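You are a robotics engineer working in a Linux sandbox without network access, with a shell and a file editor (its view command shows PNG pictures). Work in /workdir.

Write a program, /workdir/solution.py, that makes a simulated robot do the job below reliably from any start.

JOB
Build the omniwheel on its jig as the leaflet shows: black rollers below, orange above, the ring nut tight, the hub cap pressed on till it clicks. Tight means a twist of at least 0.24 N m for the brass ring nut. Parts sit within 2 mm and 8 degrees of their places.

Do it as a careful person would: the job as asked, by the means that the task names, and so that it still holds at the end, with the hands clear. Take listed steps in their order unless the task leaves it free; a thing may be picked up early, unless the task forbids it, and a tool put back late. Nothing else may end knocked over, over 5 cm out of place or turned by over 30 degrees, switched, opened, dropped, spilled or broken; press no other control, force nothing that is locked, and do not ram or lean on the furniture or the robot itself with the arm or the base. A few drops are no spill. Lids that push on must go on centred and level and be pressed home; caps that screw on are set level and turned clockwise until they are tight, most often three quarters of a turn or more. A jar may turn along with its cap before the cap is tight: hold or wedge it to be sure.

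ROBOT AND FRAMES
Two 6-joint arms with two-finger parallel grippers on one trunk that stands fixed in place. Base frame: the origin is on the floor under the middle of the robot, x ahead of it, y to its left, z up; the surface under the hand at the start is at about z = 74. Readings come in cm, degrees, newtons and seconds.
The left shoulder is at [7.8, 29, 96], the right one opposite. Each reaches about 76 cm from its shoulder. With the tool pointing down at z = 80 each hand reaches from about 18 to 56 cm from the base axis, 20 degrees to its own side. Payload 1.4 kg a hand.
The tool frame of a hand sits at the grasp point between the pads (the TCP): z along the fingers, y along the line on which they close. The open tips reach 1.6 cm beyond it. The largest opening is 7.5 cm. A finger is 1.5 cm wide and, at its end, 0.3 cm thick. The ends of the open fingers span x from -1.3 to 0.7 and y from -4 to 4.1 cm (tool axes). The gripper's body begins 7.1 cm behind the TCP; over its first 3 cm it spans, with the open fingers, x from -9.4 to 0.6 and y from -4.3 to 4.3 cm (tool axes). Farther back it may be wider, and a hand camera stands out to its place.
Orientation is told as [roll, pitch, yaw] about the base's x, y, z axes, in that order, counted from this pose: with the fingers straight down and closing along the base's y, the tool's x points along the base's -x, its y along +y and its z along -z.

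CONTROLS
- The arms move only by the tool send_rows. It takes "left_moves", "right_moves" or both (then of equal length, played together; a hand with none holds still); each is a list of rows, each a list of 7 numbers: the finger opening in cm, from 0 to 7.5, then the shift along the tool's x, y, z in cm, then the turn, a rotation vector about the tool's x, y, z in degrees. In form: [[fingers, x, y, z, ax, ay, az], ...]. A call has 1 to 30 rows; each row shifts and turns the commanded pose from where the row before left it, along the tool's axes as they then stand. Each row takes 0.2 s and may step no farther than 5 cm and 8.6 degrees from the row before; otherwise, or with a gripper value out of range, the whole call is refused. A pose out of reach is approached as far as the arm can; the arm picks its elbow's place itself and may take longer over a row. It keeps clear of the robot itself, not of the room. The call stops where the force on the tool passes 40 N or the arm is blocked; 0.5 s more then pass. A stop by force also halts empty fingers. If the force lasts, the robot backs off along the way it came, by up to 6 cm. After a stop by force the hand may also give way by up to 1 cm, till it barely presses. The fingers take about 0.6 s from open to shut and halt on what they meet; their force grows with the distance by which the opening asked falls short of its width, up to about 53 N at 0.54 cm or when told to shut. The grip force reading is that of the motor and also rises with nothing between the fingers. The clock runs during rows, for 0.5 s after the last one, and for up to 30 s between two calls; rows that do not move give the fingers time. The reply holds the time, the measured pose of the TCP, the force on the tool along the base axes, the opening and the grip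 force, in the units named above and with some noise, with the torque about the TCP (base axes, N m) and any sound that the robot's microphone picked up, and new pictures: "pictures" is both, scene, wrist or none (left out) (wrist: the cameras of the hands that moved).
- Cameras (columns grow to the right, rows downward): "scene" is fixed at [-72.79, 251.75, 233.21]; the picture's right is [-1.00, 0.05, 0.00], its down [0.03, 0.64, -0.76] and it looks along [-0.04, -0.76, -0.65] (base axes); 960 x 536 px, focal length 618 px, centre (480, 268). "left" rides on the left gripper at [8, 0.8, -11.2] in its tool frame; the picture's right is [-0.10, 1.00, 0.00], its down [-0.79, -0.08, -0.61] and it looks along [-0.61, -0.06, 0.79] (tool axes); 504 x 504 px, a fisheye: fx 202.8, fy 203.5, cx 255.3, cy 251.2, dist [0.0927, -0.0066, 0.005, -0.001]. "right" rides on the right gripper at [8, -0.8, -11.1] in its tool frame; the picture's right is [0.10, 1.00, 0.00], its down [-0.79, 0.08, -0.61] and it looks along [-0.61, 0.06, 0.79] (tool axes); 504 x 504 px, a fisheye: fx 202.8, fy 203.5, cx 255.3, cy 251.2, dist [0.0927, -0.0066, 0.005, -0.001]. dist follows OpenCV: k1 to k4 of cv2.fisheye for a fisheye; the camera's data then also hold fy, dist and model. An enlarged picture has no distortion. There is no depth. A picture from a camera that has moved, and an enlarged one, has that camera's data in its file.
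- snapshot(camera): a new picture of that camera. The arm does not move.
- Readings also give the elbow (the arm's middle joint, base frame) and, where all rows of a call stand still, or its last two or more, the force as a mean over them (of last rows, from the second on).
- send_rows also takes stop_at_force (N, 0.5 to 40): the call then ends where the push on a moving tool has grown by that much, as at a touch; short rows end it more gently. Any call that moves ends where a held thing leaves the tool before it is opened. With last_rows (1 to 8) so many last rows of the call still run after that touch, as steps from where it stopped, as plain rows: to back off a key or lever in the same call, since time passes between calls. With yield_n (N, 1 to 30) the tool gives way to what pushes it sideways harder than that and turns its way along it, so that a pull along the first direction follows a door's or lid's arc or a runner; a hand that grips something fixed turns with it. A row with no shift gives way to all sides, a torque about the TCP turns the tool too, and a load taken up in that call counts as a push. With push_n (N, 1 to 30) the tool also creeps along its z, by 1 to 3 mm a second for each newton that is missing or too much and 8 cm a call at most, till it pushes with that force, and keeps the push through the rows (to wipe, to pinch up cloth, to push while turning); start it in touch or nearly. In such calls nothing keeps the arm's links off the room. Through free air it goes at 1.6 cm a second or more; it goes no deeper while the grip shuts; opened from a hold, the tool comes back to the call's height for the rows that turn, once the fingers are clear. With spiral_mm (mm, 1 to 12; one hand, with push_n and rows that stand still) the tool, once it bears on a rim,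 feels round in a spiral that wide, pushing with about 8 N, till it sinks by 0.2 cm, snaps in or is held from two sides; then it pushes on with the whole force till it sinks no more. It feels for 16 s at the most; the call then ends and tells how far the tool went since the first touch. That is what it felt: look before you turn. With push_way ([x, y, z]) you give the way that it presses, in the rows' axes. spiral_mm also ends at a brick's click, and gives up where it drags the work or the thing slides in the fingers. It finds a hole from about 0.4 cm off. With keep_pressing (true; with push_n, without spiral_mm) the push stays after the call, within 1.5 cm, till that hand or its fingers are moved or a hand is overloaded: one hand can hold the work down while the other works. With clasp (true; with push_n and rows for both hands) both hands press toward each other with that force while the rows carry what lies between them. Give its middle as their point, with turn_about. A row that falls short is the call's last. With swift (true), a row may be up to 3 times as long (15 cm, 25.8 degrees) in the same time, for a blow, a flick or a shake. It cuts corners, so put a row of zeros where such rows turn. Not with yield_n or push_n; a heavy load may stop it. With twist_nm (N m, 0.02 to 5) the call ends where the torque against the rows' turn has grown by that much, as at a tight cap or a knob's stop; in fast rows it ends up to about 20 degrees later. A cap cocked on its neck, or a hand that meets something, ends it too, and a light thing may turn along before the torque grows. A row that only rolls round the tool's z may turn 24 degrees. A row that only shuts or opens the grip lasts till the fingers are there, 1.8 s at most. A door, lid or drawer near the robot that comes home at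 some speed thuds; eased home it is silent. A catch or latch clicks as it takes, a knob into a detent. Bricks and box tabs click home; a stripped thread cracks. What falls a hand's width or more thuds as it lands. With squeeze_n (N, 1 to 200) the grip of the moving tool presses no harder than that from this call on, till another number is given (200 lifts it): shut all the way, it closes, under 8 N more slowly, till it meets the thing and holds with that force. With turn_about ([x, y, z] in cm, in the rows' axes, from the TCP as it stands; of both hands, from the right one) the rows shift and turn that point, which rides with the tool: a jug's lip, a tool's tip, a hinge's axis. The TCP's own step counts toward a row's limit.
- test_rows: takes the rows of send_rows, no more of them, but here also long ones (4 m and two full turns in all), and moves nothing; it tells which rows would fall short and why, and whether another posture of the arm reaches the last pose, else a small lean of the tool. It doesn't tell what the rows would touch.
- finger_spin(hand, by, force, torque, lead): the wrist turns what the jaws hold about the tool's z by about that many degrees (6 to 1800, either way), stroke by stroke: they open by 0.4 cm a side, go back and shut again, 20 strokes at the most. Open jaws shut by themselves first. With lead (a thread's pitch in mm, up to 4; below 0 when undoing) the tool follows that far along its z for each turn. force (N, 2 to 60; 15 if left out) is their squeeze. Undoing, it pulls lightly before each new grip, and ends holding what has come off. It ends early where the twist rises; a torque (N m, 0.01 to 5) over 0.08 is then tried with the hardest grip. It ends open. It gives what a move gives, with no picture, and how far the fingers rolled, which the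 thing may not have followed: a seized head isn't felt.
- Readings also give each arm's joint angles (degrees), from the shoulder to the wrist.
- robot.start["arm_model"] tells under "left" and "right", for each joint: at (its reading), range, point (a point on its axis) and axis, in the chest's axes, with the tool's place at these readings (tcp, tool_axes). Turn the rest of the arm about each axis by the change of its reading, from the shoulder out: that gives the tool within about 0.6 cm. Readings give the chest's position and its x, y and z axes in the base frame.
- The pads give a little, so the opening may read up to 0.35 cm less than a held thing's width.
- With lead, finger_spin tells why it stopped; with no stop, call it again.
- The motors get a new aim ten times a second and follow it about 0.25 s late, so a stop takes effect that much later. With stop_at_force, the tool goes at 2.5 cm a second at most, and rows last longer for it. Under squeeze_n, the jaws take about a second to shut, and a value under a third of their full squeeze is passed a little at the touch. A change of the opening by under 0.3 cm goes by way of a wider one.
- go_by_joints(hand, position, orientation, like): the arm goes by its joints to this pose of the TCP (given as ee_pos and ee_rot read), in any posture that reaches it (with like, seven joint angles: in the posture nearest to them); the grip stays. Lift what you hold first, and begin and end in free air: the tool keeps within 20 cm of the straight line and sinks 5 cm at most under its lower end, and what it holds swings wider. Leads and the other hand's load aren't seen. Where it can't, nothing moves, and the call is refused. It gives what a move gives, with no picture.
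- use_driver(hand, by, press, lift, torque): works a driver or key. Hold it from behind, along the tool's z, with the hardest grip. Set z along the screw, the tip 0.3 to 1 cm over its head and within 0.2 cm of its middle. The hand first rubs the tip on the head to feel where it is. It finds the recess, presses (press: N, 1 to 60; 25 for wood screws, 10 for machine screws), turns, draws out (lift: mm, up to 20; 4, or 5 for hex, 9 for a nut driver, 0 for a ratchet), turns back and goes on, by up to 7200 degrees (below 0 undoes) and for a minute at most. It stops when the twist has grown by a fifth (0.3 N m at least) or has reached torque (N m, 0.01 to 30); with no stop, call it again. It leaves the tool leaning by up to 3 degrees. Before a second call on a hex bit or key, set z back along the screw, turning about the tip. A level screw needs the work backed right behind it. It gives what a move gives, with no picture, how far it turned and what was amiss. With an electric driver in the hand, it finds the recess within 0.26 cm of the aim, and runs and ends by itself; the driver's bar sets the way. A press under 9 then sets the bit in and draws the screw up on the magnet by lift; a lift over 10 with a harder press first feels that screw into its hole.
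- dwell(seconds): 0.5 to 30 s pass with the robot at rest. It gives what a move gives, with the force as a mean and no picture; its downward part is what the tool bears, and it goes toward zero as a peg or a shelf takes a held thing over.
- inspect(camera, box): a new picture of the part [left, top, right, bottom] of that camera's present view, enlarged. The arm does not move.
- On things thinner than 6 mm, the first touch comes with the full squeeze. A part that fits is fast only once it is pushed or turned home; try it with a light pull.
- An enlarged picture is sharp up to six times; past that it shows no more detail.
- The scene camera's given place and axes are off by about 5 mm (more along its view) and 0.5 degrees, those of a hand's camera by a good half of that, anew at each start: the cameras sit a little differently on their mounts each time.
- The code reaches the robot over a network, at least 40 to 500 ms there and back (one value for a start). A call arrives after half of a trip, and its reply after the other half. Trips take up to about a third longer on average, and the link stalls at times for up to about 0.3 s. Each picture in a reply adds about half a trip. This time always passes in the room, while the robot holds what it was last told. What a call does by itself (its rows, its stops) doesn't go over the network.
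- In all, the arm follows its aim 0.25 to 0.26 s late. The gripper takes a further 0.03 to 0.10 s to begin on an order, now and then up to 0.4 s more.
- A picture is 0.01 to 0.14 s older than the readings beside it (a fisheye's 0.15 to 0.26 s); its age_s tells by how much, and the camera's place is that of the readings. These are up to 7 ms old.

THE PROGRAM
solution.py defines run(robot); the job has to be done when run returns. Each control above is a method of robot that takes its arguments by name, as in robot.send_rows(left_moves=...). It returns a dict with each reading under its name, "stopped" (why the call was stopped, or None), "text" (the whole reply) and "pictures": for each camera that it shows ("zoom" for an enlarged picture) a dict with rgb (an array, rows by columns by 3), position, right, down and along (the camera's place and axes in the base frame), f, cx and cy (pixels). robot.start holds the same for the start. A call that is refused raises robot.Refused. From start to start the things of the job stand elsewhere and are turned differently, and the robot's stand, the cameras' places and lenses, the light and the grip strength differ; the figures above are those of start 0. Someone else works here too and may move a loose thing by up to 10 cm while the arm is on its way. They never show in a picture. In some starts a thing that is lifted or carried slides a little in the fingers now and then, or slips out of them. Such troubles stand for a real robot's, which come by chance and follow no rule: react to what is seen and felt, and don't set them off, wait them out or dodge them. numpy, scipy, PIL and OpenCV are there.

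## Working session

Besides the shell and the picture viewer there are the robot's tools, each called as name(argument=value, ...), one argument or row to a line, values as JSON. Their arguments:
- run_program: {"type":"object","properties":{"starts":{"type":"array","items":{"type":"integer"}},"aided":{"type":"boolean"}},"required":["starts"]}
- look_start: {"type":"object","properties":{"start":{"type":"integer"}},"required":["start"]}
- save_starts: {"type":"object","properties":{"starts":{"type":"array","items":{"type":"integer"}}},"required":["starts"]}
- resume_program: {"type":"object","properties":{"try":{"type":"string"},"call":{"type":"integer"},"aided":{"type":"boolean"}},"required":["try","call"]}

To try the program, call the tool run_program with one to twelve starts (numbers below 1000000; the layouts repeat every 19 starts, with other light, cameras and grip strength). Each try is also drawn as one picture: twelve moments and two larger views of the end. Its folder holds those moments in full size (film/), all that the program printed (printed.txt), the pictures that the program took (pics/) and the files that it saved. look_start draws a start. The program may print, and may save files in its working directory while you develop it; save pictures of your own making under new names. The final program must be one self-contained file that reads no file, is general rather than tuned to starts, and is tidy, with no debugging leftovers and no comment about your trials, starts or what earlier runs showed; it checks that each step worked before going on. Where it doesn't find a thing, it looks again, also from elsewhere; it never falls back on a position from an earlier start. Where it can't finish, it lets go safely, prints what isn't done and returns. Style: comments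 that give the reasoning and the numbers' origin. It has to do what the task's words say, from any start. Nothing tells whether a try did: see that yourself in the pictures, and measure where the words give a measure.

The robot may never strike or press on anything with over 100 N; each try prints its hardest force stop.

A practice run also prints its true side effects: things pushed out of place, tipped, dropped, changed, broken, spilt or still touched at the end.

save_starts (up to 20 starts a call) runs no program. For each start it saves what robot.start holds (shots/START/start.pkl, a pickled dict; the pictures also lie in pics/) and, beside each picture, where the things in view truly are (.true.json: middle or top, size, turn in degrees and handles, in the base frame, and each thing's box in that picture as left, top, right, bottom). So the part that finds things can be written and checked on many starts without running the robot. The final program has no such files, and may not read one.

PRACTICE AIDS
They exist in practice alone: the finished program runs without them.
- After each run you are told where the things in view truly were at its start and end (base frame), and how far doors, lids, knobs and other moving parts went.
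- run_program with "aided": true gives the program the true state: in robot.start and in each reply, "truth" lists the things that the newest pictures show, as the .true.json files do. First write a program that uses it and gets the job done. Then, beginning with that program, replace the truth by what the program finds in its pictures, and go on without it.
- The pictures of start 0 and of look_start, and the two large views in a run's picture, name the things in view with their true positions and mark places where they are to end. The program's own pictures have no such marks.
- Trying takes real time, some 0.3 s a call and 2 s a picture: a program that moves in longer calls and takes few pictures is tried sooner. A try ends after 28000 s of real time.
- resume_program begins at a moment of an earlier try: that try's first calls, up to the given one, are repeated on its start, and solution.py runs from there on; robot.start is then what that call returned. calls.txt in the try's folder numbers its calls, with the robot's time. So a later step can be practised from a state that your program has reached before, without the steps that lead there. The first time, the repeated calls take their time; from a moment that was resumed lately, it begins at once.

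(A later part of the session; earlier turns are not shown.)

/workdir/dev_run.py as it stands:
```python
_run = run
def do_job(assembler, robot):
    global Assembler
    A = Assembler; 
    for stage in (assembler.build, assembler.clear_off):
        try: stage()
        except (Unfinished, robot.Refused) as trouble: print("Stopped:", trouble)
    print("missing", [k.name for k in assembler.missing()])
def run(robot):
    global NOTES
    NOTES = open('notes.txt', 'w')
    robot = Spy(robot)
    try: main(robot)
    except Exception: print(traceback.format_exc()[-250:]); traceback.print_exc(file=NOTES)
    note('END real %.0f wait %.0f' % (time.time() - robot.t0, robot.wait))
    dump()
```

```bash
cd /workdir && cat src/d_vision.py src/f_arm.py
```

```text
# ---------------------------------------------------------------- pictures

class Camera:
    """A picture's lens at a pose (x right, y down, z ahead). hand: the bodies of the hand that carries it."""

    def __init__(self, picture, pose, hand=()):
        self.pose, self.hand = pose, list(hand)
        self.focal = np.array([picture["f"], picture.get("fy", picture["f"])])
        self.centre = np.array([picture["cx"], picture["cy"]]) - 0.5
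        self.fisheye = picture.get("dist")
        self.size = np.array(picture["rgb"].shape[1::-1])

    def _bent(self, angle):
        return angle * np.polyval(np.r_[self.fisheye[::-1], 1], angle ** 2)

    def pixels(self, points):
        local = apply(inv(self.pose), points)
        if self.fisheye is None:
            return self.centre + self.focal * local[..., :2] / np.maximum(local[..., 2:], 1e-3)
        angle = np.arctan2(norm(local[..., :2]), local[..., 2])
        return self.centre + self.focal * unit(local[..., :2]) * self._bent(np.minimum(angle, 1.6))[..., None]

    def rays(self, pixels):
        flat = (np.asarray(pixels, float) - self.centre) / self.focal
        if self.fisheye is not None:
            angles = np.linspace(0, 1.5, 300)
            flat = unit(flat) * np.tan(np.interp(norm(flat), self._bent(angles), angles))[..., None]
        return unit(np.concatenate([flat, np.ones_like(flat[..., :1])], -1)) @ self.pose[:3, :3].T

    def on_plane(self, pixels, z):
        rays, eye = self.rays(pixels), self.pose[:3, 3]
        return eye + rays * (z - eye[2]) / np.minimum(rays[..., 2:], -1e-3)

    def shows(self, pixels, border=3):
        return ((pixels > border) & (pixels < self.size - 1 - border)).all(-1)

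    def facing(self, centre, offsets):
        """Points at these offsets from the centre, in the plane that faces the camera."""
        sight = unit(centre - self.pose[:3, 3])
        across = unit(np.cross(sight, self.pose[:3, 1]))
        return centre + offsets @ [across, np.cross(sight, across)]

    def scale_at(self, point):
        """Pixels per cm."""
        return self.focal[0] / norm(point - self.pose[:3, 3])


class View(Camera):
    """A picture with its camera."""

    def __init__(self, picture, pose, hand=()):
        super().__init__(picture, pose, hand)
        self.rgb = picture["rgb"]
        self.smooth = cv2.GaussianBlur(self.rgb.astype(np.float32), (0, 0), 0.9)
        # Slopes are scaled by the brightness round about, so that edges in the shade count too.
        gain = 1 / np.sqrt(cv2.GaussianBlur(self.smooth.mean(2), (0, 0), 6) + 10)[..., None]
        self.slope_x = cv2.Sobel(self.smooth, cv2.CV_32F, 1, 0) / 8 * gain
        self.slope_y = cv2.Sobel(self.smooth, cv2.CV_32F, 0, 1) / 8 * gain

    def move(self, motion):
        self.pose = motion @ self.pose
        self.hand = [(shape, motion @ pose) for shape, pose in self.hand]

    def edge_strength(self, pixels, normals):
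        """The colour's change along the normals, and across them. pixels: n x m x 2."""
        grid = pixels.astype(np.float32)
        dx, dy = (cv2.remap(slope, grid, None, cv2.INTER_LINEAR) for slope in (self.slope_x, self.slope_y))
        nx, ny = normals[:, None, :1], normals[:, None, 1:]
        return norm(dx * nx + dy * ny), norm(dx * ny - dy * nx)


FAINT_EDGE = 0.22   # slope at which an edge counts by half; the cameras' grain gives about 0.08
SIGHT_STEPS = np.cumsum(np.linspace(0.08, 0.45, 44))    # 12 cm along a line of sight, which passes the tallest part


def edge_weight(along, across):
    """From 0 to 1 with the edge's contrast; 0 where it runs over 30 degrees off the expected direction."""
    square = np.maximum(along ** 2 - 3 * across ** 2, 0)
    return square / (along ** 2 + FAINT_EDGE ** 2)


def visible_edges(view, shape, pose, others=(), most=700):
    """The shape's edges (in its own frame) that neither it nor the other bodies hide."""
    eye = view.pose[:3, 3]
    edges = shape.edges_from(apply(inv(pose), eye))
    edges = edges[view.shows(view.pixels(apply(pose, edges[:, :3])))]
    if len(edges) > most:
        edges = edges[np.linspace(0, len(edges) - 1, most).astype(int)]
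    points = apply(pose, edges[:, :3])
    sight = points[:, None] + unit(eye - points)[:, None] * SIGHT_STEPS[:, None]
    return edges[(clearance(sight, [(shape, pose), *view.hand, *others]) > -0.025).all(1)]


def projected(view, edges, pose):
    """Pixels of the edge points and the edges' normals in the picture."""
    edges = moved_edges(pose, edges)
    pixels = view.pixels(edges[:, :3])
    return pixels, unit(view.pixels(edges[:, :3] + 0.01 * edges[:, 3:]) - pixels)[:, ::-1] * [1, -1]


def edge_candidates(view, pixels, normals, reach):
    """For each point, offsets along its normal and a weight that is above zero at edges only."""
    offsets = np.arange(-np.ceil(reach) - 1, np.ceil(reach) + 2)
    along, across = view.edge_strength(pixels[:, None] + normals[:, None] * offsets[:, None], normals)
    before, here, after = along[:, :-2], along[:, 1:-1], along[:, 2:]
    peak = (here > before) & (here >= after)
    fraction = np.where(peak, (after - before) / np.maximum(2 * (2 * here - before - after), 1e-9), 0)
    return offsets[1:-1] + fraction, peak * edge_weight(here, across[:, 1:-1])


class Fit:
    """A fitted pose. support: the share of the visible edges that the picture bears out."""

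    def __init__(self, pose, covariance, support=0.0):
        self.pose, self.covariance, self.support = pose, covariance, support


def edge_evidence(view, edges, pose, window):
    """The picture's edges near each model point, and how that point moves across them with the pose."""
    pixels, normals = projected(view, edges, pose)
    slopes = np.stack([((view.pixels(apply(nudged(pose, step), edges[:, :3])) - pixels) * normals).sum(1)
                       for step in 0.01 * np.eye(6)], 1) / 0.01
    return (*edge_candidates(view, pixels, normals, 3 * window), slopes)


def fit_pose(views, shape, pose, spread, others=(), reach=0.2):
    """Draws the shape's edges onto those of one or more pictures, from a pose that is within reach cm of them.

    spread: how far off that pose may be, as six standard deviations in the outer axes or as their
    covariance. Each model point weighs all picture edges near it, in a window that narrows from round to round.
    """
    views = views if isinstance(views, list) else [views]
    expected, spread = pose, np.asarray(spread, float)
    covariance = spread if spread.ndim == 2 else np.diag(spread ** 2)
    prior = np.linalg.inv(covariance)
    widest = max(2.0, reach * views[0].scale_at(apply(pose, shape.middle)))
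    for round_, window in enumerate(np.r_[np.geomspace(widest, 1.0, 7), 1.0]):
        if round_ % 3 == 0:
            in_sight = [(view, visible_edges(view, shape, pose, others)) for view in views]
            in_sight = [(view, edges) for view, edges in in_sight if len(edges) >= 12]
            if not in_sight:
                return Fit(pose, covariance)
        offsets, strengths, slopes = map(np.vstack, zip(*[edge_evidence(view, edges, pose, window) for view, edges in in_sight]))
        step, so_far = np.zeros(6), difference(expected, pose)
        for _ in range(5):
            nearness = strengths * np.exp(-0.5 * ((offsets - (slopes @ step)[:, None]) / window) ** 2)
            # Neighbouring points err alike, so all of them together count as some thirty measurements.
            weights = nearness / (nearness.sum(1, keepdims=True) + 0.2) / window ** 2 * 30 / max(len(slopes), 100)
            information = slopes.T @ (slopes * weights.sum(1, keepdims=True))
            step = np.linalg.solve(information + prior, slopes.T @ (weights * offsets).sum(1) - prior @ so_far)
        pose = nudged(pose, step)
    # Less than 3 cm of edge could fit by chance, and counts for less.
    return Fit(pose, np.linalg.inv(information + prior), nearness.max(1).sum() / max(len(nearness), 3 / EDGE_STEP))


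def best_of(fits):
    return max(fits, key=lambda fit: fit.support)


def slide_search(view, shape, poses, reach, others=(), keep=3):
    """Slides the edges of each pose over the picture by up to reach cm; gives the best poses."""
    middle = apply(poses[0], shape.middle)
    scale = view.scale_at(middle)
    cell = max(2, round(0.1 * scale))
    span = int(reach * scale / cell) + 1
    maps = []       # one for each direction of an edge, in cells of about 1 mm
    for nx, ny in polar(1, np.arange(0, 180, 22.5)).astype(np.float32):
        along = norm(view.slope_x * nx + view.slope_y * ny)
        weight = edge_weight(along / 2, norm(view.slope_x * ny - view.slope_y * nx) / 2)
        small = cv2.resize(weight, None, fx=1 / cell, fy=1 / cell, interpolation=cv2.INTER_AREA)
        # Taking off the wider surroundings keeps clutter from attracting the model.
        maps.append(np.pad(cv2.GaussianBlur(small, (0, 0), 0.8) - 0.7 * cv2.GaussianBlur(small, (0, 0), 4), span + 1))
    windows = np.lib.stride_tricks.sliding_window_view(np.array(maps), (2 * span + 1,) * 2, axis=(1, 2))
    found = []
    for pose in poses:
        edges = visible_edges(view, shape, pose, others, most=350)
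        if len(edges) < 12:
            continue
        pixels, normals = projected(view, edges, pose)
        layer = np.round(np.degrees(np.arctan2(normals[:, 1], normals[:, 0])) / 22.5).astype(int) % 8
        column, row = ((pixels + 0.5) / cell).astype(int).T + 1
        score = windows[layer, row, column].mean(0)
        down, right = np.array(np.unravel_index(score.argmax(), score.shape)) - span
        middle = apply(pose, shape.middle)
        there = view.on_plane(view.pixels(middle) + cell * np.array([right, down]), middle[2])
        found.append((score.max(), shift(*(there - middle)) @ pose))
    return [pose for _, pose in sorted(found, key=lambda entry: -entry[0])[:keep]] or poses[:1]


def best_fit(view, shape, poses, spread, reach, others=()):
    """The best supported fit that is within reach cm of one of the poses."""
    starts = slide_search(view, shape, poses, reach, others)
    return best_of(fit_pose(view, shape, start, spread, others, 0.25) for start in starts)


def own_pixels(view, shape, pose, others=()):
    """Rows and columns of a sample of the pixels that would show this body."""
    middle, eye = apply(pose, shape.middle), view.pose[:3, 3]
    plane = view.facing(middle, shape.radius * np.mgrid[-1:1:22j, -1:1:22j].reshape(2, -1).T)
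    sight = plane[:, None] + unit(plane - eye)[:, None] * np.arange(-shape.radius - 8, shape.radius, 0.25)[:, None]
    inside = clearance(sight, [(shape, pose)]) < -0.05
    hidden = np.cumsum(clearance(sight, [*view.hand, *others]) < 0, axis=1) > 0
    pixels = view.pixels(plane[(inside & ~hidden).any(1)])
    return tuple(np.round(pixels[view.shows(pixels)]).astype(int).T[::-1])


# ---------------------------------------------------------------- the arms

# Joint ranges and link lengths are those of the robot's arm model. The elbow's range begins where it is straight,
# and that of the first joint ends where the arm would meet the trunk.
JOINT_RANGE = np.array([[-148, 70], [-88, 118], [13.8, 175], [-88, 88], [2, 178], [-118, 118]])
UPPER_ARM, FOREARM, FOREARM_RISE, WRIST_LINK = 26.4, 24.5, 6.0, 7.4
FULL_SPAN = UPPER_ARM + np.hypot(FOREARM, FOREARM_RISE)
WRIST_TO_TOOL = ry(90) @ shift(4.4, 0, 16.63)
BEAM_FRONT, BEAM_TOP = 15, 90       # of the beam that carries the shoulders, as the scene picture shows it
# Rough masses (link, kg, centre): they only have to tell how a joint's load changes with the posture.
LINK_MASSES = [(1, 1.3, [0, 0, 13]), (2, 0.9, [12, 0, 5]), (3, 0.45, [5, 0, 5]), (4, 0.35, [2, 0, 0]),
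               (5, 0.7, [8, 0, -0.7])]
SOFTNESS = np.degrees(1 / np.array([80, 80, 80, 10, 10, 10]))    # degrees per N m, from the torque readings
FRICTION_LAG = np.array([0.2, 0.55, 0.25, 0.27, 0.33, 0.3])       # degrees by which a joint stops short of its aim
BASE_PLAY = 0.14    # the first joint carries no weight, so it trails its motor by this many degrees
# The arm's errors: base pose (6), joint offsets (6), give in degrees per N m (6), pose of the hand on the wrist (6).
# The usual values and their spread come from pictures of a fixed object taken in many postures.
USUAL_ERRORS = np.r_[0, 0, 0.35, 0, -0.95, 0,  0, 0.95, 0, 0, 0, 0,
                     0, 0.03, 0, 0.55, 1.1, 0,  0.05, 0, 0.05, -0.13, -0.38, 0]
ERROR_SPREAD = np.r_[3, 3, 0.25, 0.25, 0.25, 4,  0.01, 0.45, 0.35, 0.3, 3, 3,
                     0.01, 0.03, 0.05, 0.2, 0.3, 0.15,  0.06, 0.03, 0.06, 0.1, 0.1, 0.05]
# Each degree of offset in the wrist's pitch comes with this shift of the whole arm, which takes most of it back.
TRIM = np.array([0.365, 0, -0.12])
PITCH_ERROR = 4 * np.r_[TRIM, np.eye(21)[6]]
ERROR_PRIOR = np.linalg.inv(np.diag(ERROR_SPREAD ** 2) + np.outer(PITCH_ERROR, PITCH_ERROR))


def link_frames(side, joints):
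    """The frames after each joint, and the tool's. side: 1 left, -1 right."""
    frames = [shift(6, 30 * side, 96) @ rz(-side * joints[0])]
    for link in (shift(2) @ ry(joints[1]), shift(z=UPPER_ARM) @ ry(joints[2] - 90),
                 shift(FOREARM, 0, FOREARM_RISE) @ ry(joints[3]), shift(WRIST_LINK) @ rz(side * (joints[4] - 90)),
                 rx(-side * joints[5]), WRIST_TO_TOOL):
        frames.append(frames[-1] @ link)
    return np.array(frames)


def joint_axes(side, frames):
    return frames[range(6), :3, [2, 1, 1, 1, 2, 0]] * np.array([-side, 1, 1, 1, side, -side])[:, None]


def joint_loads(side, joints):
    frames = link_frames(side, joints)
    moments = np.zeros((6, 3))
    for link, mass, centre in LINK_MASSES:
        levers = apply(frames[link], centre) - frames[:link + 1, :3, 3]
        moments[:link + 1, :2] += 0.0981 * mass * levers[:, 1::-1] * [-1, 1]
    return (moments * joint_axes(side, frames)).sum(1)


def least_slack(trim):
    """The elbow takes up the arm's trim r. With the span u short of full, that costs r^2 / 4u of reach,
    so stretching any further than this gains nothing."""
    return 0.6 * norm(trim) + 0.1


def solve_joints(side, tools, trim=None):
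    """The inverse of link_frames for one or many tool poses. Out of reach, the arm comes out stretched."""
    wrist = tools @ inv(WRIST_TO_TOOL)
    x, y, z = np.moveaxis(wrist[..., :3, 3] - [6, 30 * side, 96], -1, 0)
    heading = np.arctan2(y, x)
    c, s = np.cos(heading)[..., None], np.sin(heading)[..., None]
    ahead, aside = c * wrist[..., 0, :] + s * wrist[..., 1, :], c * wrist[..., 1, :] - s * wrist[..., 0, :]
    dip = np.arctan2(-wrist[..., 2, 0], ahead[..., 0])
    swing, roll = np.arcsin(np.clip(aside[..., 0], -1, 1)), np.arctan2(-aside[..., 2], aside[..., 1])
    out, up = np.hypot(x, y) - 2 - WRIST_LINK * np.cos(dip), z + WRIST_LINK * np.sin(dip)
    span, forearm = np.hypot(out, up), np.hypot(FOREARM, FOREARM_RISE)
    if trim is not None:
        slack, along = FULL_SPAN - span, (out * np.cos(heading) * trim[0] + up * trim[2]) / span
        span = FULL_SPAN - np.maximum((slack + np.sqrt(np.maximum(slack ** 2 - along ** 2, 0))) / 2, least_slack(trim))

    def corner(a, b, opposite):
        return np.arccos(np.clip((a ** 2 + b ** 2 - opposite ** 2) / (2 * a * b), -1, 1))

    shoulder = np.arctan2(out, up) - corner(span, UPPER_ARM, forearm)
    elbow = np.pi - corner(UPPER_ARM, forearm, span) + np.arctan2(FOREARM_RISE, FOREARM)
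    return np.degrees(np.stack([-side * heading, shoulder, elbow, dip + np.pi / 2 - shoulder - elbow,
                                np.pi / 2 + side * swing, -side * roll], -1))


def camera_pose(picture):
    pose = shift(*picture["position"])
    pose[:3, :3] = Rotation.from_matrix(np.c_[picture["right"], picture["down"], picture["along"]]).as_matrix()
    return pose


class Arm:
    """One arm. Poses are true ones, as far as the arm has learnt its errors; joints are the motors' readings."""

    def __init__(self, robot, name):
        self.robot, self.name, self.side = robot, name, 1 if name == "left" else -1
        self.base = np.array([6, 30 * self.side, 96])
        self.errors, self.sightings = USUAL_ERRORS.copy(), []
        self.joints, self.play, self.opening, self.burden, self.mat = None, 0.0, WIDEST, 0.0, None
        self.read(robot.start)
        self.lens = robot.start["pictures"][name]
        self.aim = self.told_pose       # the commanded pose, from which the next row counts
        self.adrift = False             # whether that pose is known only roughly
        self.told_mount = inv(self.told_pose) @ camera_pose(self.lens)
        self.mount = self.told_mount

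    # ---- where the tool is

    def read(self, reply):
        # The joint angles give the finer orientation, the tool's reading the finer position.
        told = link_frames(self.side, np.delete(reply[self.name + "_joint angles"], 2))[-1]
        told[:3, 3] = reply[self.name + "_ee_pos"]
        self.pass_through(solve_joints(self.side, told))
        self.gap = reply[self.name + "_finger_gap"]
        self.torque = np.array(reply[self.name + "_ft_torque"])
        return reply

    def pass_through(self, joints):
        if self.joints is not None:
            self.play = np.clip(self.play + self.joints[0] - joints[0], -BASE_PLAY, BASE_PLAY)
        self.joints = joints

    def _ends(self):
        base = shift(*self.base)
        return nudged(base, self.errors[:6]) @ inv(base), nudged(np.eye(4), self.errors[18:])

    def _bend(self, loads):
        return self.errors[6:12] + self.errors[12:18] * loads

    @property
    def trim(self):
        return USUAL_ERRORS[:3] + TRIM * self.errors[9]

    def _stretch(self, frames):
        """The direction from shoulder to wrist, the trim along it, and how far the span is short of full."""
        span = frames[3, :3, 3] - frames[1, :3, 3]
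        return unit(span), self.trim @ unit(span), max(FULL_SPAN - norm(span), 0.8 * least_slack(self.trim))

    def true_frames(self, joints, play=0.0):
        base, hand = self._ends()
        bend = self._bend(joint_loads(self.side, joints)) + [play, 0, 0, 0, 0, 0]
        frames = base @ link_frames(self.side, joints + bend)
        direction, along, slack = self._stretch(frames)
        frames[3:, :3, 3] -= direction * along ** 2 / (4 * slack)
        frames[-1] = frames[-1] @ hand
        return frames

    @property
    def told_pose(self):
        return link_frames(self.side, self.joints)[-1]

    @property
    def pose(self):
        return self.true_frames(self.joints, self.play)[-1]

    def joints_for(self, tools):
        """The joint readings that bring the tool to this pose, as far as their ranges allow.
        Many poses share one estimate of the give, and their joints may lie out of range."""
        base, hand = self._ends()
        bent = solve_joints(self.side, inv(base) @ tools @ inv(hand), self.trim)
        joints = bent - self._bend(np.array([0, 10, 5.5, 0.8, 0, 0]))
        return np.clip(bent - self._bend(joint_loads(self.side, joints)), *JOINT_RANGE.T) if joints.ndim == 1 else joints

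    def attained(self, tool):
        """Where the tool gets to when it is sent to this pose."""
        return self.true_frames(self.joints_for(tool))[-1]

    def room(self, joints):
        """Degrees from each joint to the nearer end of its range."""
        low = JOINT_RANGE[:, 0] + np.eye(6)[2] * (2 * np.degrees(np.arccos(1 - least_slack(self.trim) / FULL_SPAN)) + 1)
        return np.minimum(joints - low, JOINT_RANGE[:, 1] - joints)

    def beam_gap(self, tools):
        """How far the hand's camera, which stands out toward the robot, stays off the shoulders' beam."""
        points = placed(inv(self._ends()[0]) @ tools, CAMERA_SKIN)
        return np.maximum(points[..., 0] - BEAM_FRONT, points[..., 2] - BEAM_TOP).min(-1)

    def learn(self, seen, true, weights=np.ones(6)):
        """Refits the errors, given that what this arm sees at one pose truly has the other."""
        others = [s for s in self.sightings if np.abs(s[0] - self.joints).max() > 5 or (s[-1] != weights).any()]
        self.sightings = others + [(self.joints, self.play, inv(self.pose) @ seen, true, weights)]
        for _ in range(4 if len(self.sightings) < 10 else 1):
            matrix, vector = ERROR_PRIOR, ERROR_PRIOR @ (USUAL_ERRORS - self.errors)
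            for joints, play, in_tool, goal, weight in self.sightings:
                frames = self.true_frames(joints, play)
                there, tool_axes = frames[-1] @ in_tool, frames[-1, :3, :3].T

                def turns(axes, pivots):
                    return np.c_[np.radians(np.cross(axes, there[:3, 3] - pivots)), axes]

                by_joint = turns(joint_axes(self.side, frames), frames[:6, :3, 3])
                slopes = np.vstack([np.eye(3, 6), turns(np.eye(3), self.base), by_joint,
                                    by_joint * joint_loads(self.side, joints)[:, None],
                                    tool_axes @ np.eye(3, 6), turns(tool_axes, frames[-1, :3, 3])])
                # What the model leaves unexplained is about 0.7 mm and 0.2 degrees; far more counts for less.
                miss, scale = difference(there, goal), weight / np.repeat([0.07, 0.2], 3)
                scale = scale ** 2 / np.sqrt(1 + (norm(miss * scale) / 5) ** 2)
                matrix, vector = matrix + slopes * scale @ slopes.T, vector + slopes * scale @ miss
            self.errors = self.errors + np.linalg.solve(matrix, vector)

    # ---- pictures

    def _view(self, picture):
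        self.pass_through(solve_joints(self.side, camera_pose(picture) @ inv(self.told_mount)))
        tool = self.pose
        return View(picture, tool @ self.mount, hand_bodies(tool, self.gap))

    def glance(self):
        glance = Glance(self._view(self.robot.snapshot(camera=self.name)["pictures"][self.name]))
        self.mat = glance.mat
        return glance

    @property
    def camera(self):
        tool = self.pose
        return Camera(self.lens, tool @ self.mount, hand_bodies(tool, self.gap))

    def sees(self, centre, radius, within, clear=0.9):
        """Whether this ball is near enough, this much clear of the hand, and seen from well above."""
        camera = self.camera
        pixels = camera.pixels(camera.facing(centre, np.r_[circle(radius), circle(radius / 3)]))
        sight = centre - camera.pose[:3, 3]
        if norm(sight) > within or unit(sight)[2] > -0.6 or not camera.shows(pixels).all():
            return False
        return open_sight(camera)[tuple(pixels.astype(int).T[::-1])].mean() > clear

    def zoom(self, *balls):
        """An enlarged picture of these balls, each a centre and a radius."""
        camera = self.camera
        pixels = camera.pixels(np.vstack([camera.facing(centre, circle(radius)) for centre, radius in balls]))
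        half = np.clip(np.ptp(pixels, axis=0).max() / 2, camera.size[0] / 12, 150)     # sharp up to six times
        middle = np.clip((pixels.min(0) + pixels.max(0)) / 2, half, camera.size - half)
        box = [int(v) for v in (*(middle - half), *(middle + half))]
        return self._view(self.robot.inspect(camera=self.name, box=box)["pictures"]["zoom"])

    def find_mount(self):
        """The camera sits a little off its told place; the open fingers in its picture tell how."""
        picture = self.robot.inspect(camera=self.name, box=[140, 140, 370, 370])["pictures"]["zoom"]
        view = View(picture, self.told_mount, [(PALM, np.eye(4))])
        fit = best_of(fit_pose(view, OPEN_FINGERS, np.eye(4), [0.5] * 6, reach=reach) for reach in (0.25, 0.5, 0.9))
        if fit.support > 0.55:
            self.mount = inv(fit.pose) @ self.told_mount
        return fit.support > 0.55

    # ---- moves

    def send(self, aims, **options):
        """Plays a row for each of these aims. Rows count to two decimals, so the aim is kept track of in the same way."""
        rows = []
        for aim in aims:
            step = np.round(difference(np.eye(4), inv(self.aim) @ aim), 2)
            self.aim = self.aim @ nudged(np.eye(4), step)
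            rows.append([round(float(self.opening), 2), *step.tolist()])
        fell_short = False
        for first in range(0, len(rows), 30):
            reply = self.read(self.robot.send_rows(**{self.name + "_moves": rows[first:first + 30]}, **options))
            fell_short |= "out of reach" in reply["text"]
            if reply["stopped"]:
                break
        if reply["stopped"] or fell_short:
            self.aim, self.adrift = self.told_pose, True
        return reply

    def anchor(self):
        """A stop sets the aims of both arms to about where they are. An absolute move on the spot makes it known exactly."""
        pose = self.told_pose
        angles = Rotation.from_matrix((pose @ DOWN)[:3, :3]).as_euler("xyz", degrees=True)
        with suppress(self.robot.Refused):
            reply = self.read(self.robot.go_by_joints(hand=self.name, position=pose[:3, 3].tolist(), orientation=angles.tolist(),
                                                      like=np.insert(self.joints, 2, 0).tolist()))
            self.aim, self.adrift = pose, bool(reply["stopped"])

    def _steps_along(self, postures):
        tools = [link_frames(self.side, joints)[-1] for joints in postures]
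        return np.array([difference(np.eye(4), inv(a) @ b) for a, b in zip(tools, tools[1:])])

    def _paced(self, path, stride, swing):
        """Postures along the path, one for each row."""
        fine = np.vstack([path[:1]] + [np.linspace(a, b, int(np.abs(b - a).max() / 3) + 2)[1:] for a, b in zip(path, path[1:])])
        steps = self._steps_along(fine)
        # The angle by which the elbow takes up the trim changes by 1 degree a row at most, however fast the arm goes.
        stretches = [self._stretch(link_frames(self.side, joints)) for joints in fine]
        taken_up = np.degrees([along * np.sqrt(2 / (FULL_SPAN * slack)) for _, along, slack in stretches])
        effort = np.r_[0, np.cumsum(np.max([norm(steps[:, :3]) / stride, norm(steps[:, 3:]) / swing, np.abs(np.diff(taken_up)) / 0.9,
                                            np.abs(np.diff(fine, axis=0)).max(1) / 12], axis=0))]
        marks = np.linspace(0, effort[-1], int(effort[-1]) + 2)
        return np.stack([np.interp(marks, effort, column) for column in fine.T], 1)

    def strain(self, joints, lift):
        """How far beyond these joints the aim has to lie for the tool to push up by so many newtons."""
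        frames = link_frames(self.side, joints)
        levers = np.cross(joint_axes(self.side, frames), apply(frames[-1], [0, 0, 1]) - frames[:6, :3, 3])[:, 2] / 100
        return (SOFTNESS + self.errors[12:18]) * levers * lift

    def follow(self, *legs, stride=3.5, swing=8.2, press=0.0, lead=0.0, **options):
        """Goes through each leg's joint readings in rows of at most stride cm and swing degrees, with a row of rest
        between the legs. press: the downward force. lead: how far the aim runs ahead of the joints, till the last row."""
        postures = [solve_joints(self.side, self.aim)]
        for leg in legs:
            leg = [joints + lead + self.strain(joints, self.burden - press) for joints in leg]
            postures += list(self._paced(np.r_[postures[-1:], np.clip(leg, *JOINT_RANGE.T)], stride, swing))
        if np.any(lead):
            postures += [postures[-1], postures[-1] - lead]
        for joints in postures:
            if abs(joints[0] - postures[-1][0]) > 4 * BASE_PLAY:
                self.pass_through(joints)
        return self.send([link_frames(self.side, joints)[-1] for joints in postures[2:]], **options)

    def line(self, start, goal):
        """Joint readings along the straight way between two poses."""
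        way = difference(start, goal)
        count = int(max(norm(way[:3]) / 0.8, norm(way[3:]) / 4)) + 1
        return [self.joints_for(nudged(start, way * (k + 1) / count)) for k in range(count)]

    def glide(self, goal, stride=0.6, **options):
        """A short straight move, with the aim ahead of each joint by as much as friction holds it back."""
        path = np.array(self.line(self.pose, goal))
        # The first motor has to cross its play to move the arm; once the arm is there, it rests in the middle of it.
        path[:, 0] += 0.8 * np.clip(3 * (path[-1, 0] - self.joints[0] - self.play), -BASE_PLAY, BASE_PLAY)
        return self.follow(path, stride=stride, lead=FRICTION_LAG * np.tanh((path[-1] - self.joints) / 0.22), **options)

    def settle(self, goal, tolerance=0.07, stride=0.6):
        """Brings the tool to a pose in free air and tells how far off it ends. Each move scatters by about 1 mm, so it may take a few."""
        if norm(difference(goal, self.attained(goal))[:3]) > 0.5:
            return np.inf       # out of reach, so it would stray into whatever stands near
        for _ in range(7):
            miss = difference(goal, self.pose)
            if norm(miss[:2]) < tolerance and abs(miss[2]) < 0.14 and norm(miss[3:]) < 0.8:
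                break
            self.glide(goal, stride)
            if self.pose[2, 3] > goal[2, 3] + 0.6:      # something holds it up
                break
        return norm(difference(goal, self.pose)[:3])

    def set_fingers(self, opening, **options):
        self.opening = min(opening, WIDEST)
        return self.send([self.aim] * 2, **options)
```

```bash
cd /workdir && cat src/h_plan.py; cat final.sh mk.sh x7.py
```

```text
# ---------------------------------------------------------------- choosing the arm, the grip and the place

# Choices are ranked by cost: about 1 for a slight drawback, 4 for a margin that is only just enough.
HOVER = 2.6             # height from which the hand takes its last look before it grips
LET_GO = 0.6            # the fingers open by this much to let go in a narrow place
ANY_COST = 98
DROP_COST = 8           # for each cm that a part is left to fall


# tool: its pose. drop: how far over that pose the fingers must let go. seat, pose: the number and pose of the chosen seat.
Pick = namedtuple("Pick", "arm grip tool opening")
Place = namedtuple("Place", "tool drop seat pose")
# Where a part may go: its poses there and their costs, the height from which it is lowered, and the range of drops.
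Target = namedtuple("Target", "seats costs approach drops")


def posture_costs(arm, tools, approach):
    """Infinite out of reach or against the robot. Postures near a joint's end, or with the wrist far round, are less exact."""
    joints, gap = arm.joints_for(tools), arm.beam_gap(tools)
    room = np.minimum(arm.room(joints), arm.room(arm.joints_for(raised(tools, approach)))).min(-1)
    costs = (np.maximum(14 - room, 0) / 7) ** 2 + ((joints[..., 4] - 90) / 30) ** 2 + (joints[..., 5] / 75) ** 2
    return np.where((room > 0.5) & (gap > 0), costs + np.maximum(2.5 - gap, 0) ** 2, np.inf)


def crowding(gap, least, ample):
    """The cost of a clearance."""
    return np.inf if gap < least else 4 * (max(ample - gap, 0) / (ample - least)) ** 2


def palm_cost(cell, tool, bodies, table=TABLE_Z):
    """The cost of the hand's bulk at this pose. The clutter's heights are upper bounds, so they weigh heavily but don't forbid."""
    points = apply(tool, np.r_[PALM_SKIN, finger_skin(4)[::3]])
    overlap = (cell.clutter[grid_cells(points)] + TABLE_Z - points[:, 2]).max()
    palm = points[:len(PALM_SKIN)]
    return crowding(min(clearance(palm, bodies).min(), palm[:, 2].min() - table + 0.2), 0.4, 1.4) + 12 * np.sqrt(max(overlap, 0))


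def pick_cost(cell, thing, grip, tool):
    """What it costs to bring the open fingers down round the thing, and their opening for that."""
    others, table = cell.bodies(thing), thing.table_height
    cost = palm_cost(cell, tool, cell.bodies(), table)
    cost += crowding(clearance(apply(tool, finger_skin(grip.width)), others).min(), 0.04, 0.2)
    choices = [(np.inf, None)]
    for margin, penalty in ((1.5, 0), (1.0, 0.7), (0.6, 2)) if cost < np.inf else ():
        opening = min(grip.width + margin, WIDEST)
        points = apply(tool, finger_skin(opening)) + np.outer([0, 0.7, 1.5], [0, 0, 1])[:, None]
        penalty += crowding(clearance(points, [thing.body]).min(), 0.03, 0.3) + crowding(points[..., 2].min() - table, 0.05, 0.24)
        gap = clearance(points, others).min()       # the neighbours' places are known to about 2 mm
        choices.append((cost + penalty + crowding(gap, 0.04, 0.5) + 4 * crowding(gap, 0.04, 0.28), opening))
    return min(choices, key=lambda choice: choice[0])


def place_cost(cell, thing, grip, tool, drops, budget):
    """What it costs to let go at this tool pose, and how far above it the fingers have to stay to clear the work."""
    others = cell.bodies(thing)
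    points = apply(tool, np.r_[finger_skin(grip.width), finger_skin(grip.width + LET_GO)])
    drop = max(TABLE_Z + 0.15 - points[:, 2].min(), TABLE_Z + 0.35 - apply(tool, PALM_SKIN)[:, 2].min(), drops[0])
    while drop <= min(drops[1], drops[0] + budget / DROP_COST):
        gaps = clearance(points + [0, 0, drop], others)
        if gaps.min() > 0.08:
            return DROP_COST * (drop - drops[0]) + palm_cost(cell, raised(tool, drop), others), drop
        points, drop = points[gaps < 0.25], drop + 0.1 - gaps.min()
    return np.inf, None


def cheapest(rough_costs, further_cost, limit):
    """Goes through the candidates by their rough cost, and works out the rest only while they may still win."""
    best = (limit, None, None)
    for index in np.argsort(rough_costs):
        budget = best[0] - rough_costs[index]
        if budget <= 0:
            break
        cost, detail = further_cost(index, budget)
        if cost < budget:
            best = (rough_costs[index] + cost, index, detail)
    return best


def best_place(cell, arm, thing, grip, target, limit):
    """The cost and the way of setting the thing on the target with this grip; no way if all cost more than the limit."""
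    tools = np.asarray(target.seats)[:, None] @ thing.kind.turns @ grip.tool
    rough = (posture_costs(arm, tools, target.approach) + np.reshape(target.costs, (-1, 1))).ravel()
    tools = tools.reshape(-1, 4, 4)
    cost, index, drop = cheapest(rough, lambda index, budget: place_cost(cell, thing, grip, tools[index], target.drops, budget), limit)
    if index is None:
        return cost, None
    seat = index // len(thing.kind.turns)
    return cost, Place(tools[index], drop, seat, target.seats[seat])


def make_plan(cell, thing, target, limit):
    """The cheapest pick and place, under the limit, that bring the thing to the target in one grip; or None."""
    best = None
    for arm in sorted(cell.arms, key=lambda arm: norm(thing.middle - arm.base)):
        for grip in thing.kind.grips:
            tools = thing.pose @ thing.kind.turns @ grip.tool
            failures = sum((tried is grip) + (tried.width == grip.width) for tried in thing.tried_grips)
            rough = posture_costs(arm, tools, HOVER) + grip.cost + 1.5 * failures + (arm is not cell.working)
            picking, index, opening = cheapest(rough, lambda index, _: pick_cost(cell, thing, grip, tools[index]), limit)
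            if index is not None:
                placing, place = best_place(cell, arm, thing, grip, target, limit - picking)
                if place:
                    best, limit = (Pick(arm, grip, tools[index], opening), place), picking + placing
    return best


def in_the_way(cell, thing, target):
    """The loose part that keeps the hand from this thing, if there is one."""
    loose = [other for other in cell.loose() if other is not thing]
    bare = copy(cell)
    bare.things = [other for other in cell.things if other not in loose]
    plan = make_plan(bare, thing, target, ANY_COST)
    if plan and loose:
        points = apply(plan[0].tool, np.r_[PALM_SKIN, finger_skin(plan[0].opening)])
        nearest = min(loose, key=lambda other: clearance(points, [other.body]).min())
        if clearance(points, [nearest.body]).min() < 0.5:
            return nearest
    return None


def reach_over(cell, thing):
    """The arm and the tool's pose that lay the shut fingers on top of the thing, and how far beyond its middle they get.
    With the hand on its side the camera is clear of the table, so the fingers can lie almost flat."""
    tips = FINGER_SOLID.skin(np.arange(-2, TIP + 0.01, 0.2), 0.2)
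    tips = np.r_[tips, tips * [1, -1, 1]]
    for beyond in (2.0, 1.5, 1.1, 0.8, 0.5, 0.2):
        choices = []
        for arm, pitch, spin in product(cell.arms, range(45, 76, 3), (-90, 90)):
            heading = heading_to(arm, thing.middle)
            tool = shift(*thing.middle) @ rz(heading) @ shift(beyond) @ tool_turn(0, pitch, spin=spin) @ shift(z=-TIP)
            heights = np.arange(3, 0, -0.05)
            clear = clearance(apply(tool, tips) + np.outer(heights, [0, 0, 1])[:, None], [thing.body]).min(1) > 0
            tool = raised(tool, heights[np.argmin(clear)])
            cost = posture_costs(arm, tool[None], 1.5)[0] + palm_cost(cell, tool, cell.bodies(), thing.table_height)
            fingers = apply(tool, finger_skin(0))
            cost += crowding(min(clearance(fingers, cell.bodies(thing)).min(), fingers[:, 2].min() - thing.table_height + 0.2), 0.2, 0.8)
            choices.append((np.inf if clear.all() else cost, arm, tool))
        cost, arm, tool = min(choices, key=lambda choice: choice[0])
        if cost < 15:
            return arm, tool, beyond
    return None


def widest_stroke(cell, nut):
    """The arm, the grip and the first and last yaw of the longest clockwise stroke round the nut.
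    The more upright the hand, the less the twist pulls the wheel sideways."""
    choices, angles = [], np.arange(0, 121, 8)
    for arm, grip in product(cell.arms, pitched_grips((0, 0, 0.9), [0], 0.42, 3.36, pitches=range(0, 50, 6))):
        heading, ends = heading_to(arm, nut.middle), []
        for sense in (1, -1):
            tools = shift(*nut.pose[:3, 3]) @ np.array([rz(heading + sense * angle) for angle in angles]) @ grip.tool
            fine = arm.room(arm.joints_for(tools)).min(1) > 3
            fine &= [palm_cost(cell, raised(tool, -THREAD), cell.bodies(nut)) < 2 for tool in tools]
            ends.append(heading + sense * angles[np.cumprod(fine).sum() - 1] * fine[0])
        choices.append((ends[0] - ends[1] + tilt_of(grip.tool), arm, grip, *ends))
    return max(choices, key=lambda choice: choice[0] * (choice[3] > choice[4]))[1:]
#!/bin/sh
cd /workdir && cat src/[a-y]_*.py > solution.py && python -c "import solution" && wc solution.py
#!/bin/sh
cd /workdir && cat src/[a-y]_*.py dev_head.py dev_run.py "$@" > solution.py && python -c "import solution"
def main(robot):
    _run(robot)
```

```bash
cd /workdir && ./mk.sh x7.py && cp -r src old/src_051 && df -h . | tail -1
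```

```text
/dev/vda        252G   28G   54G  34% /
```

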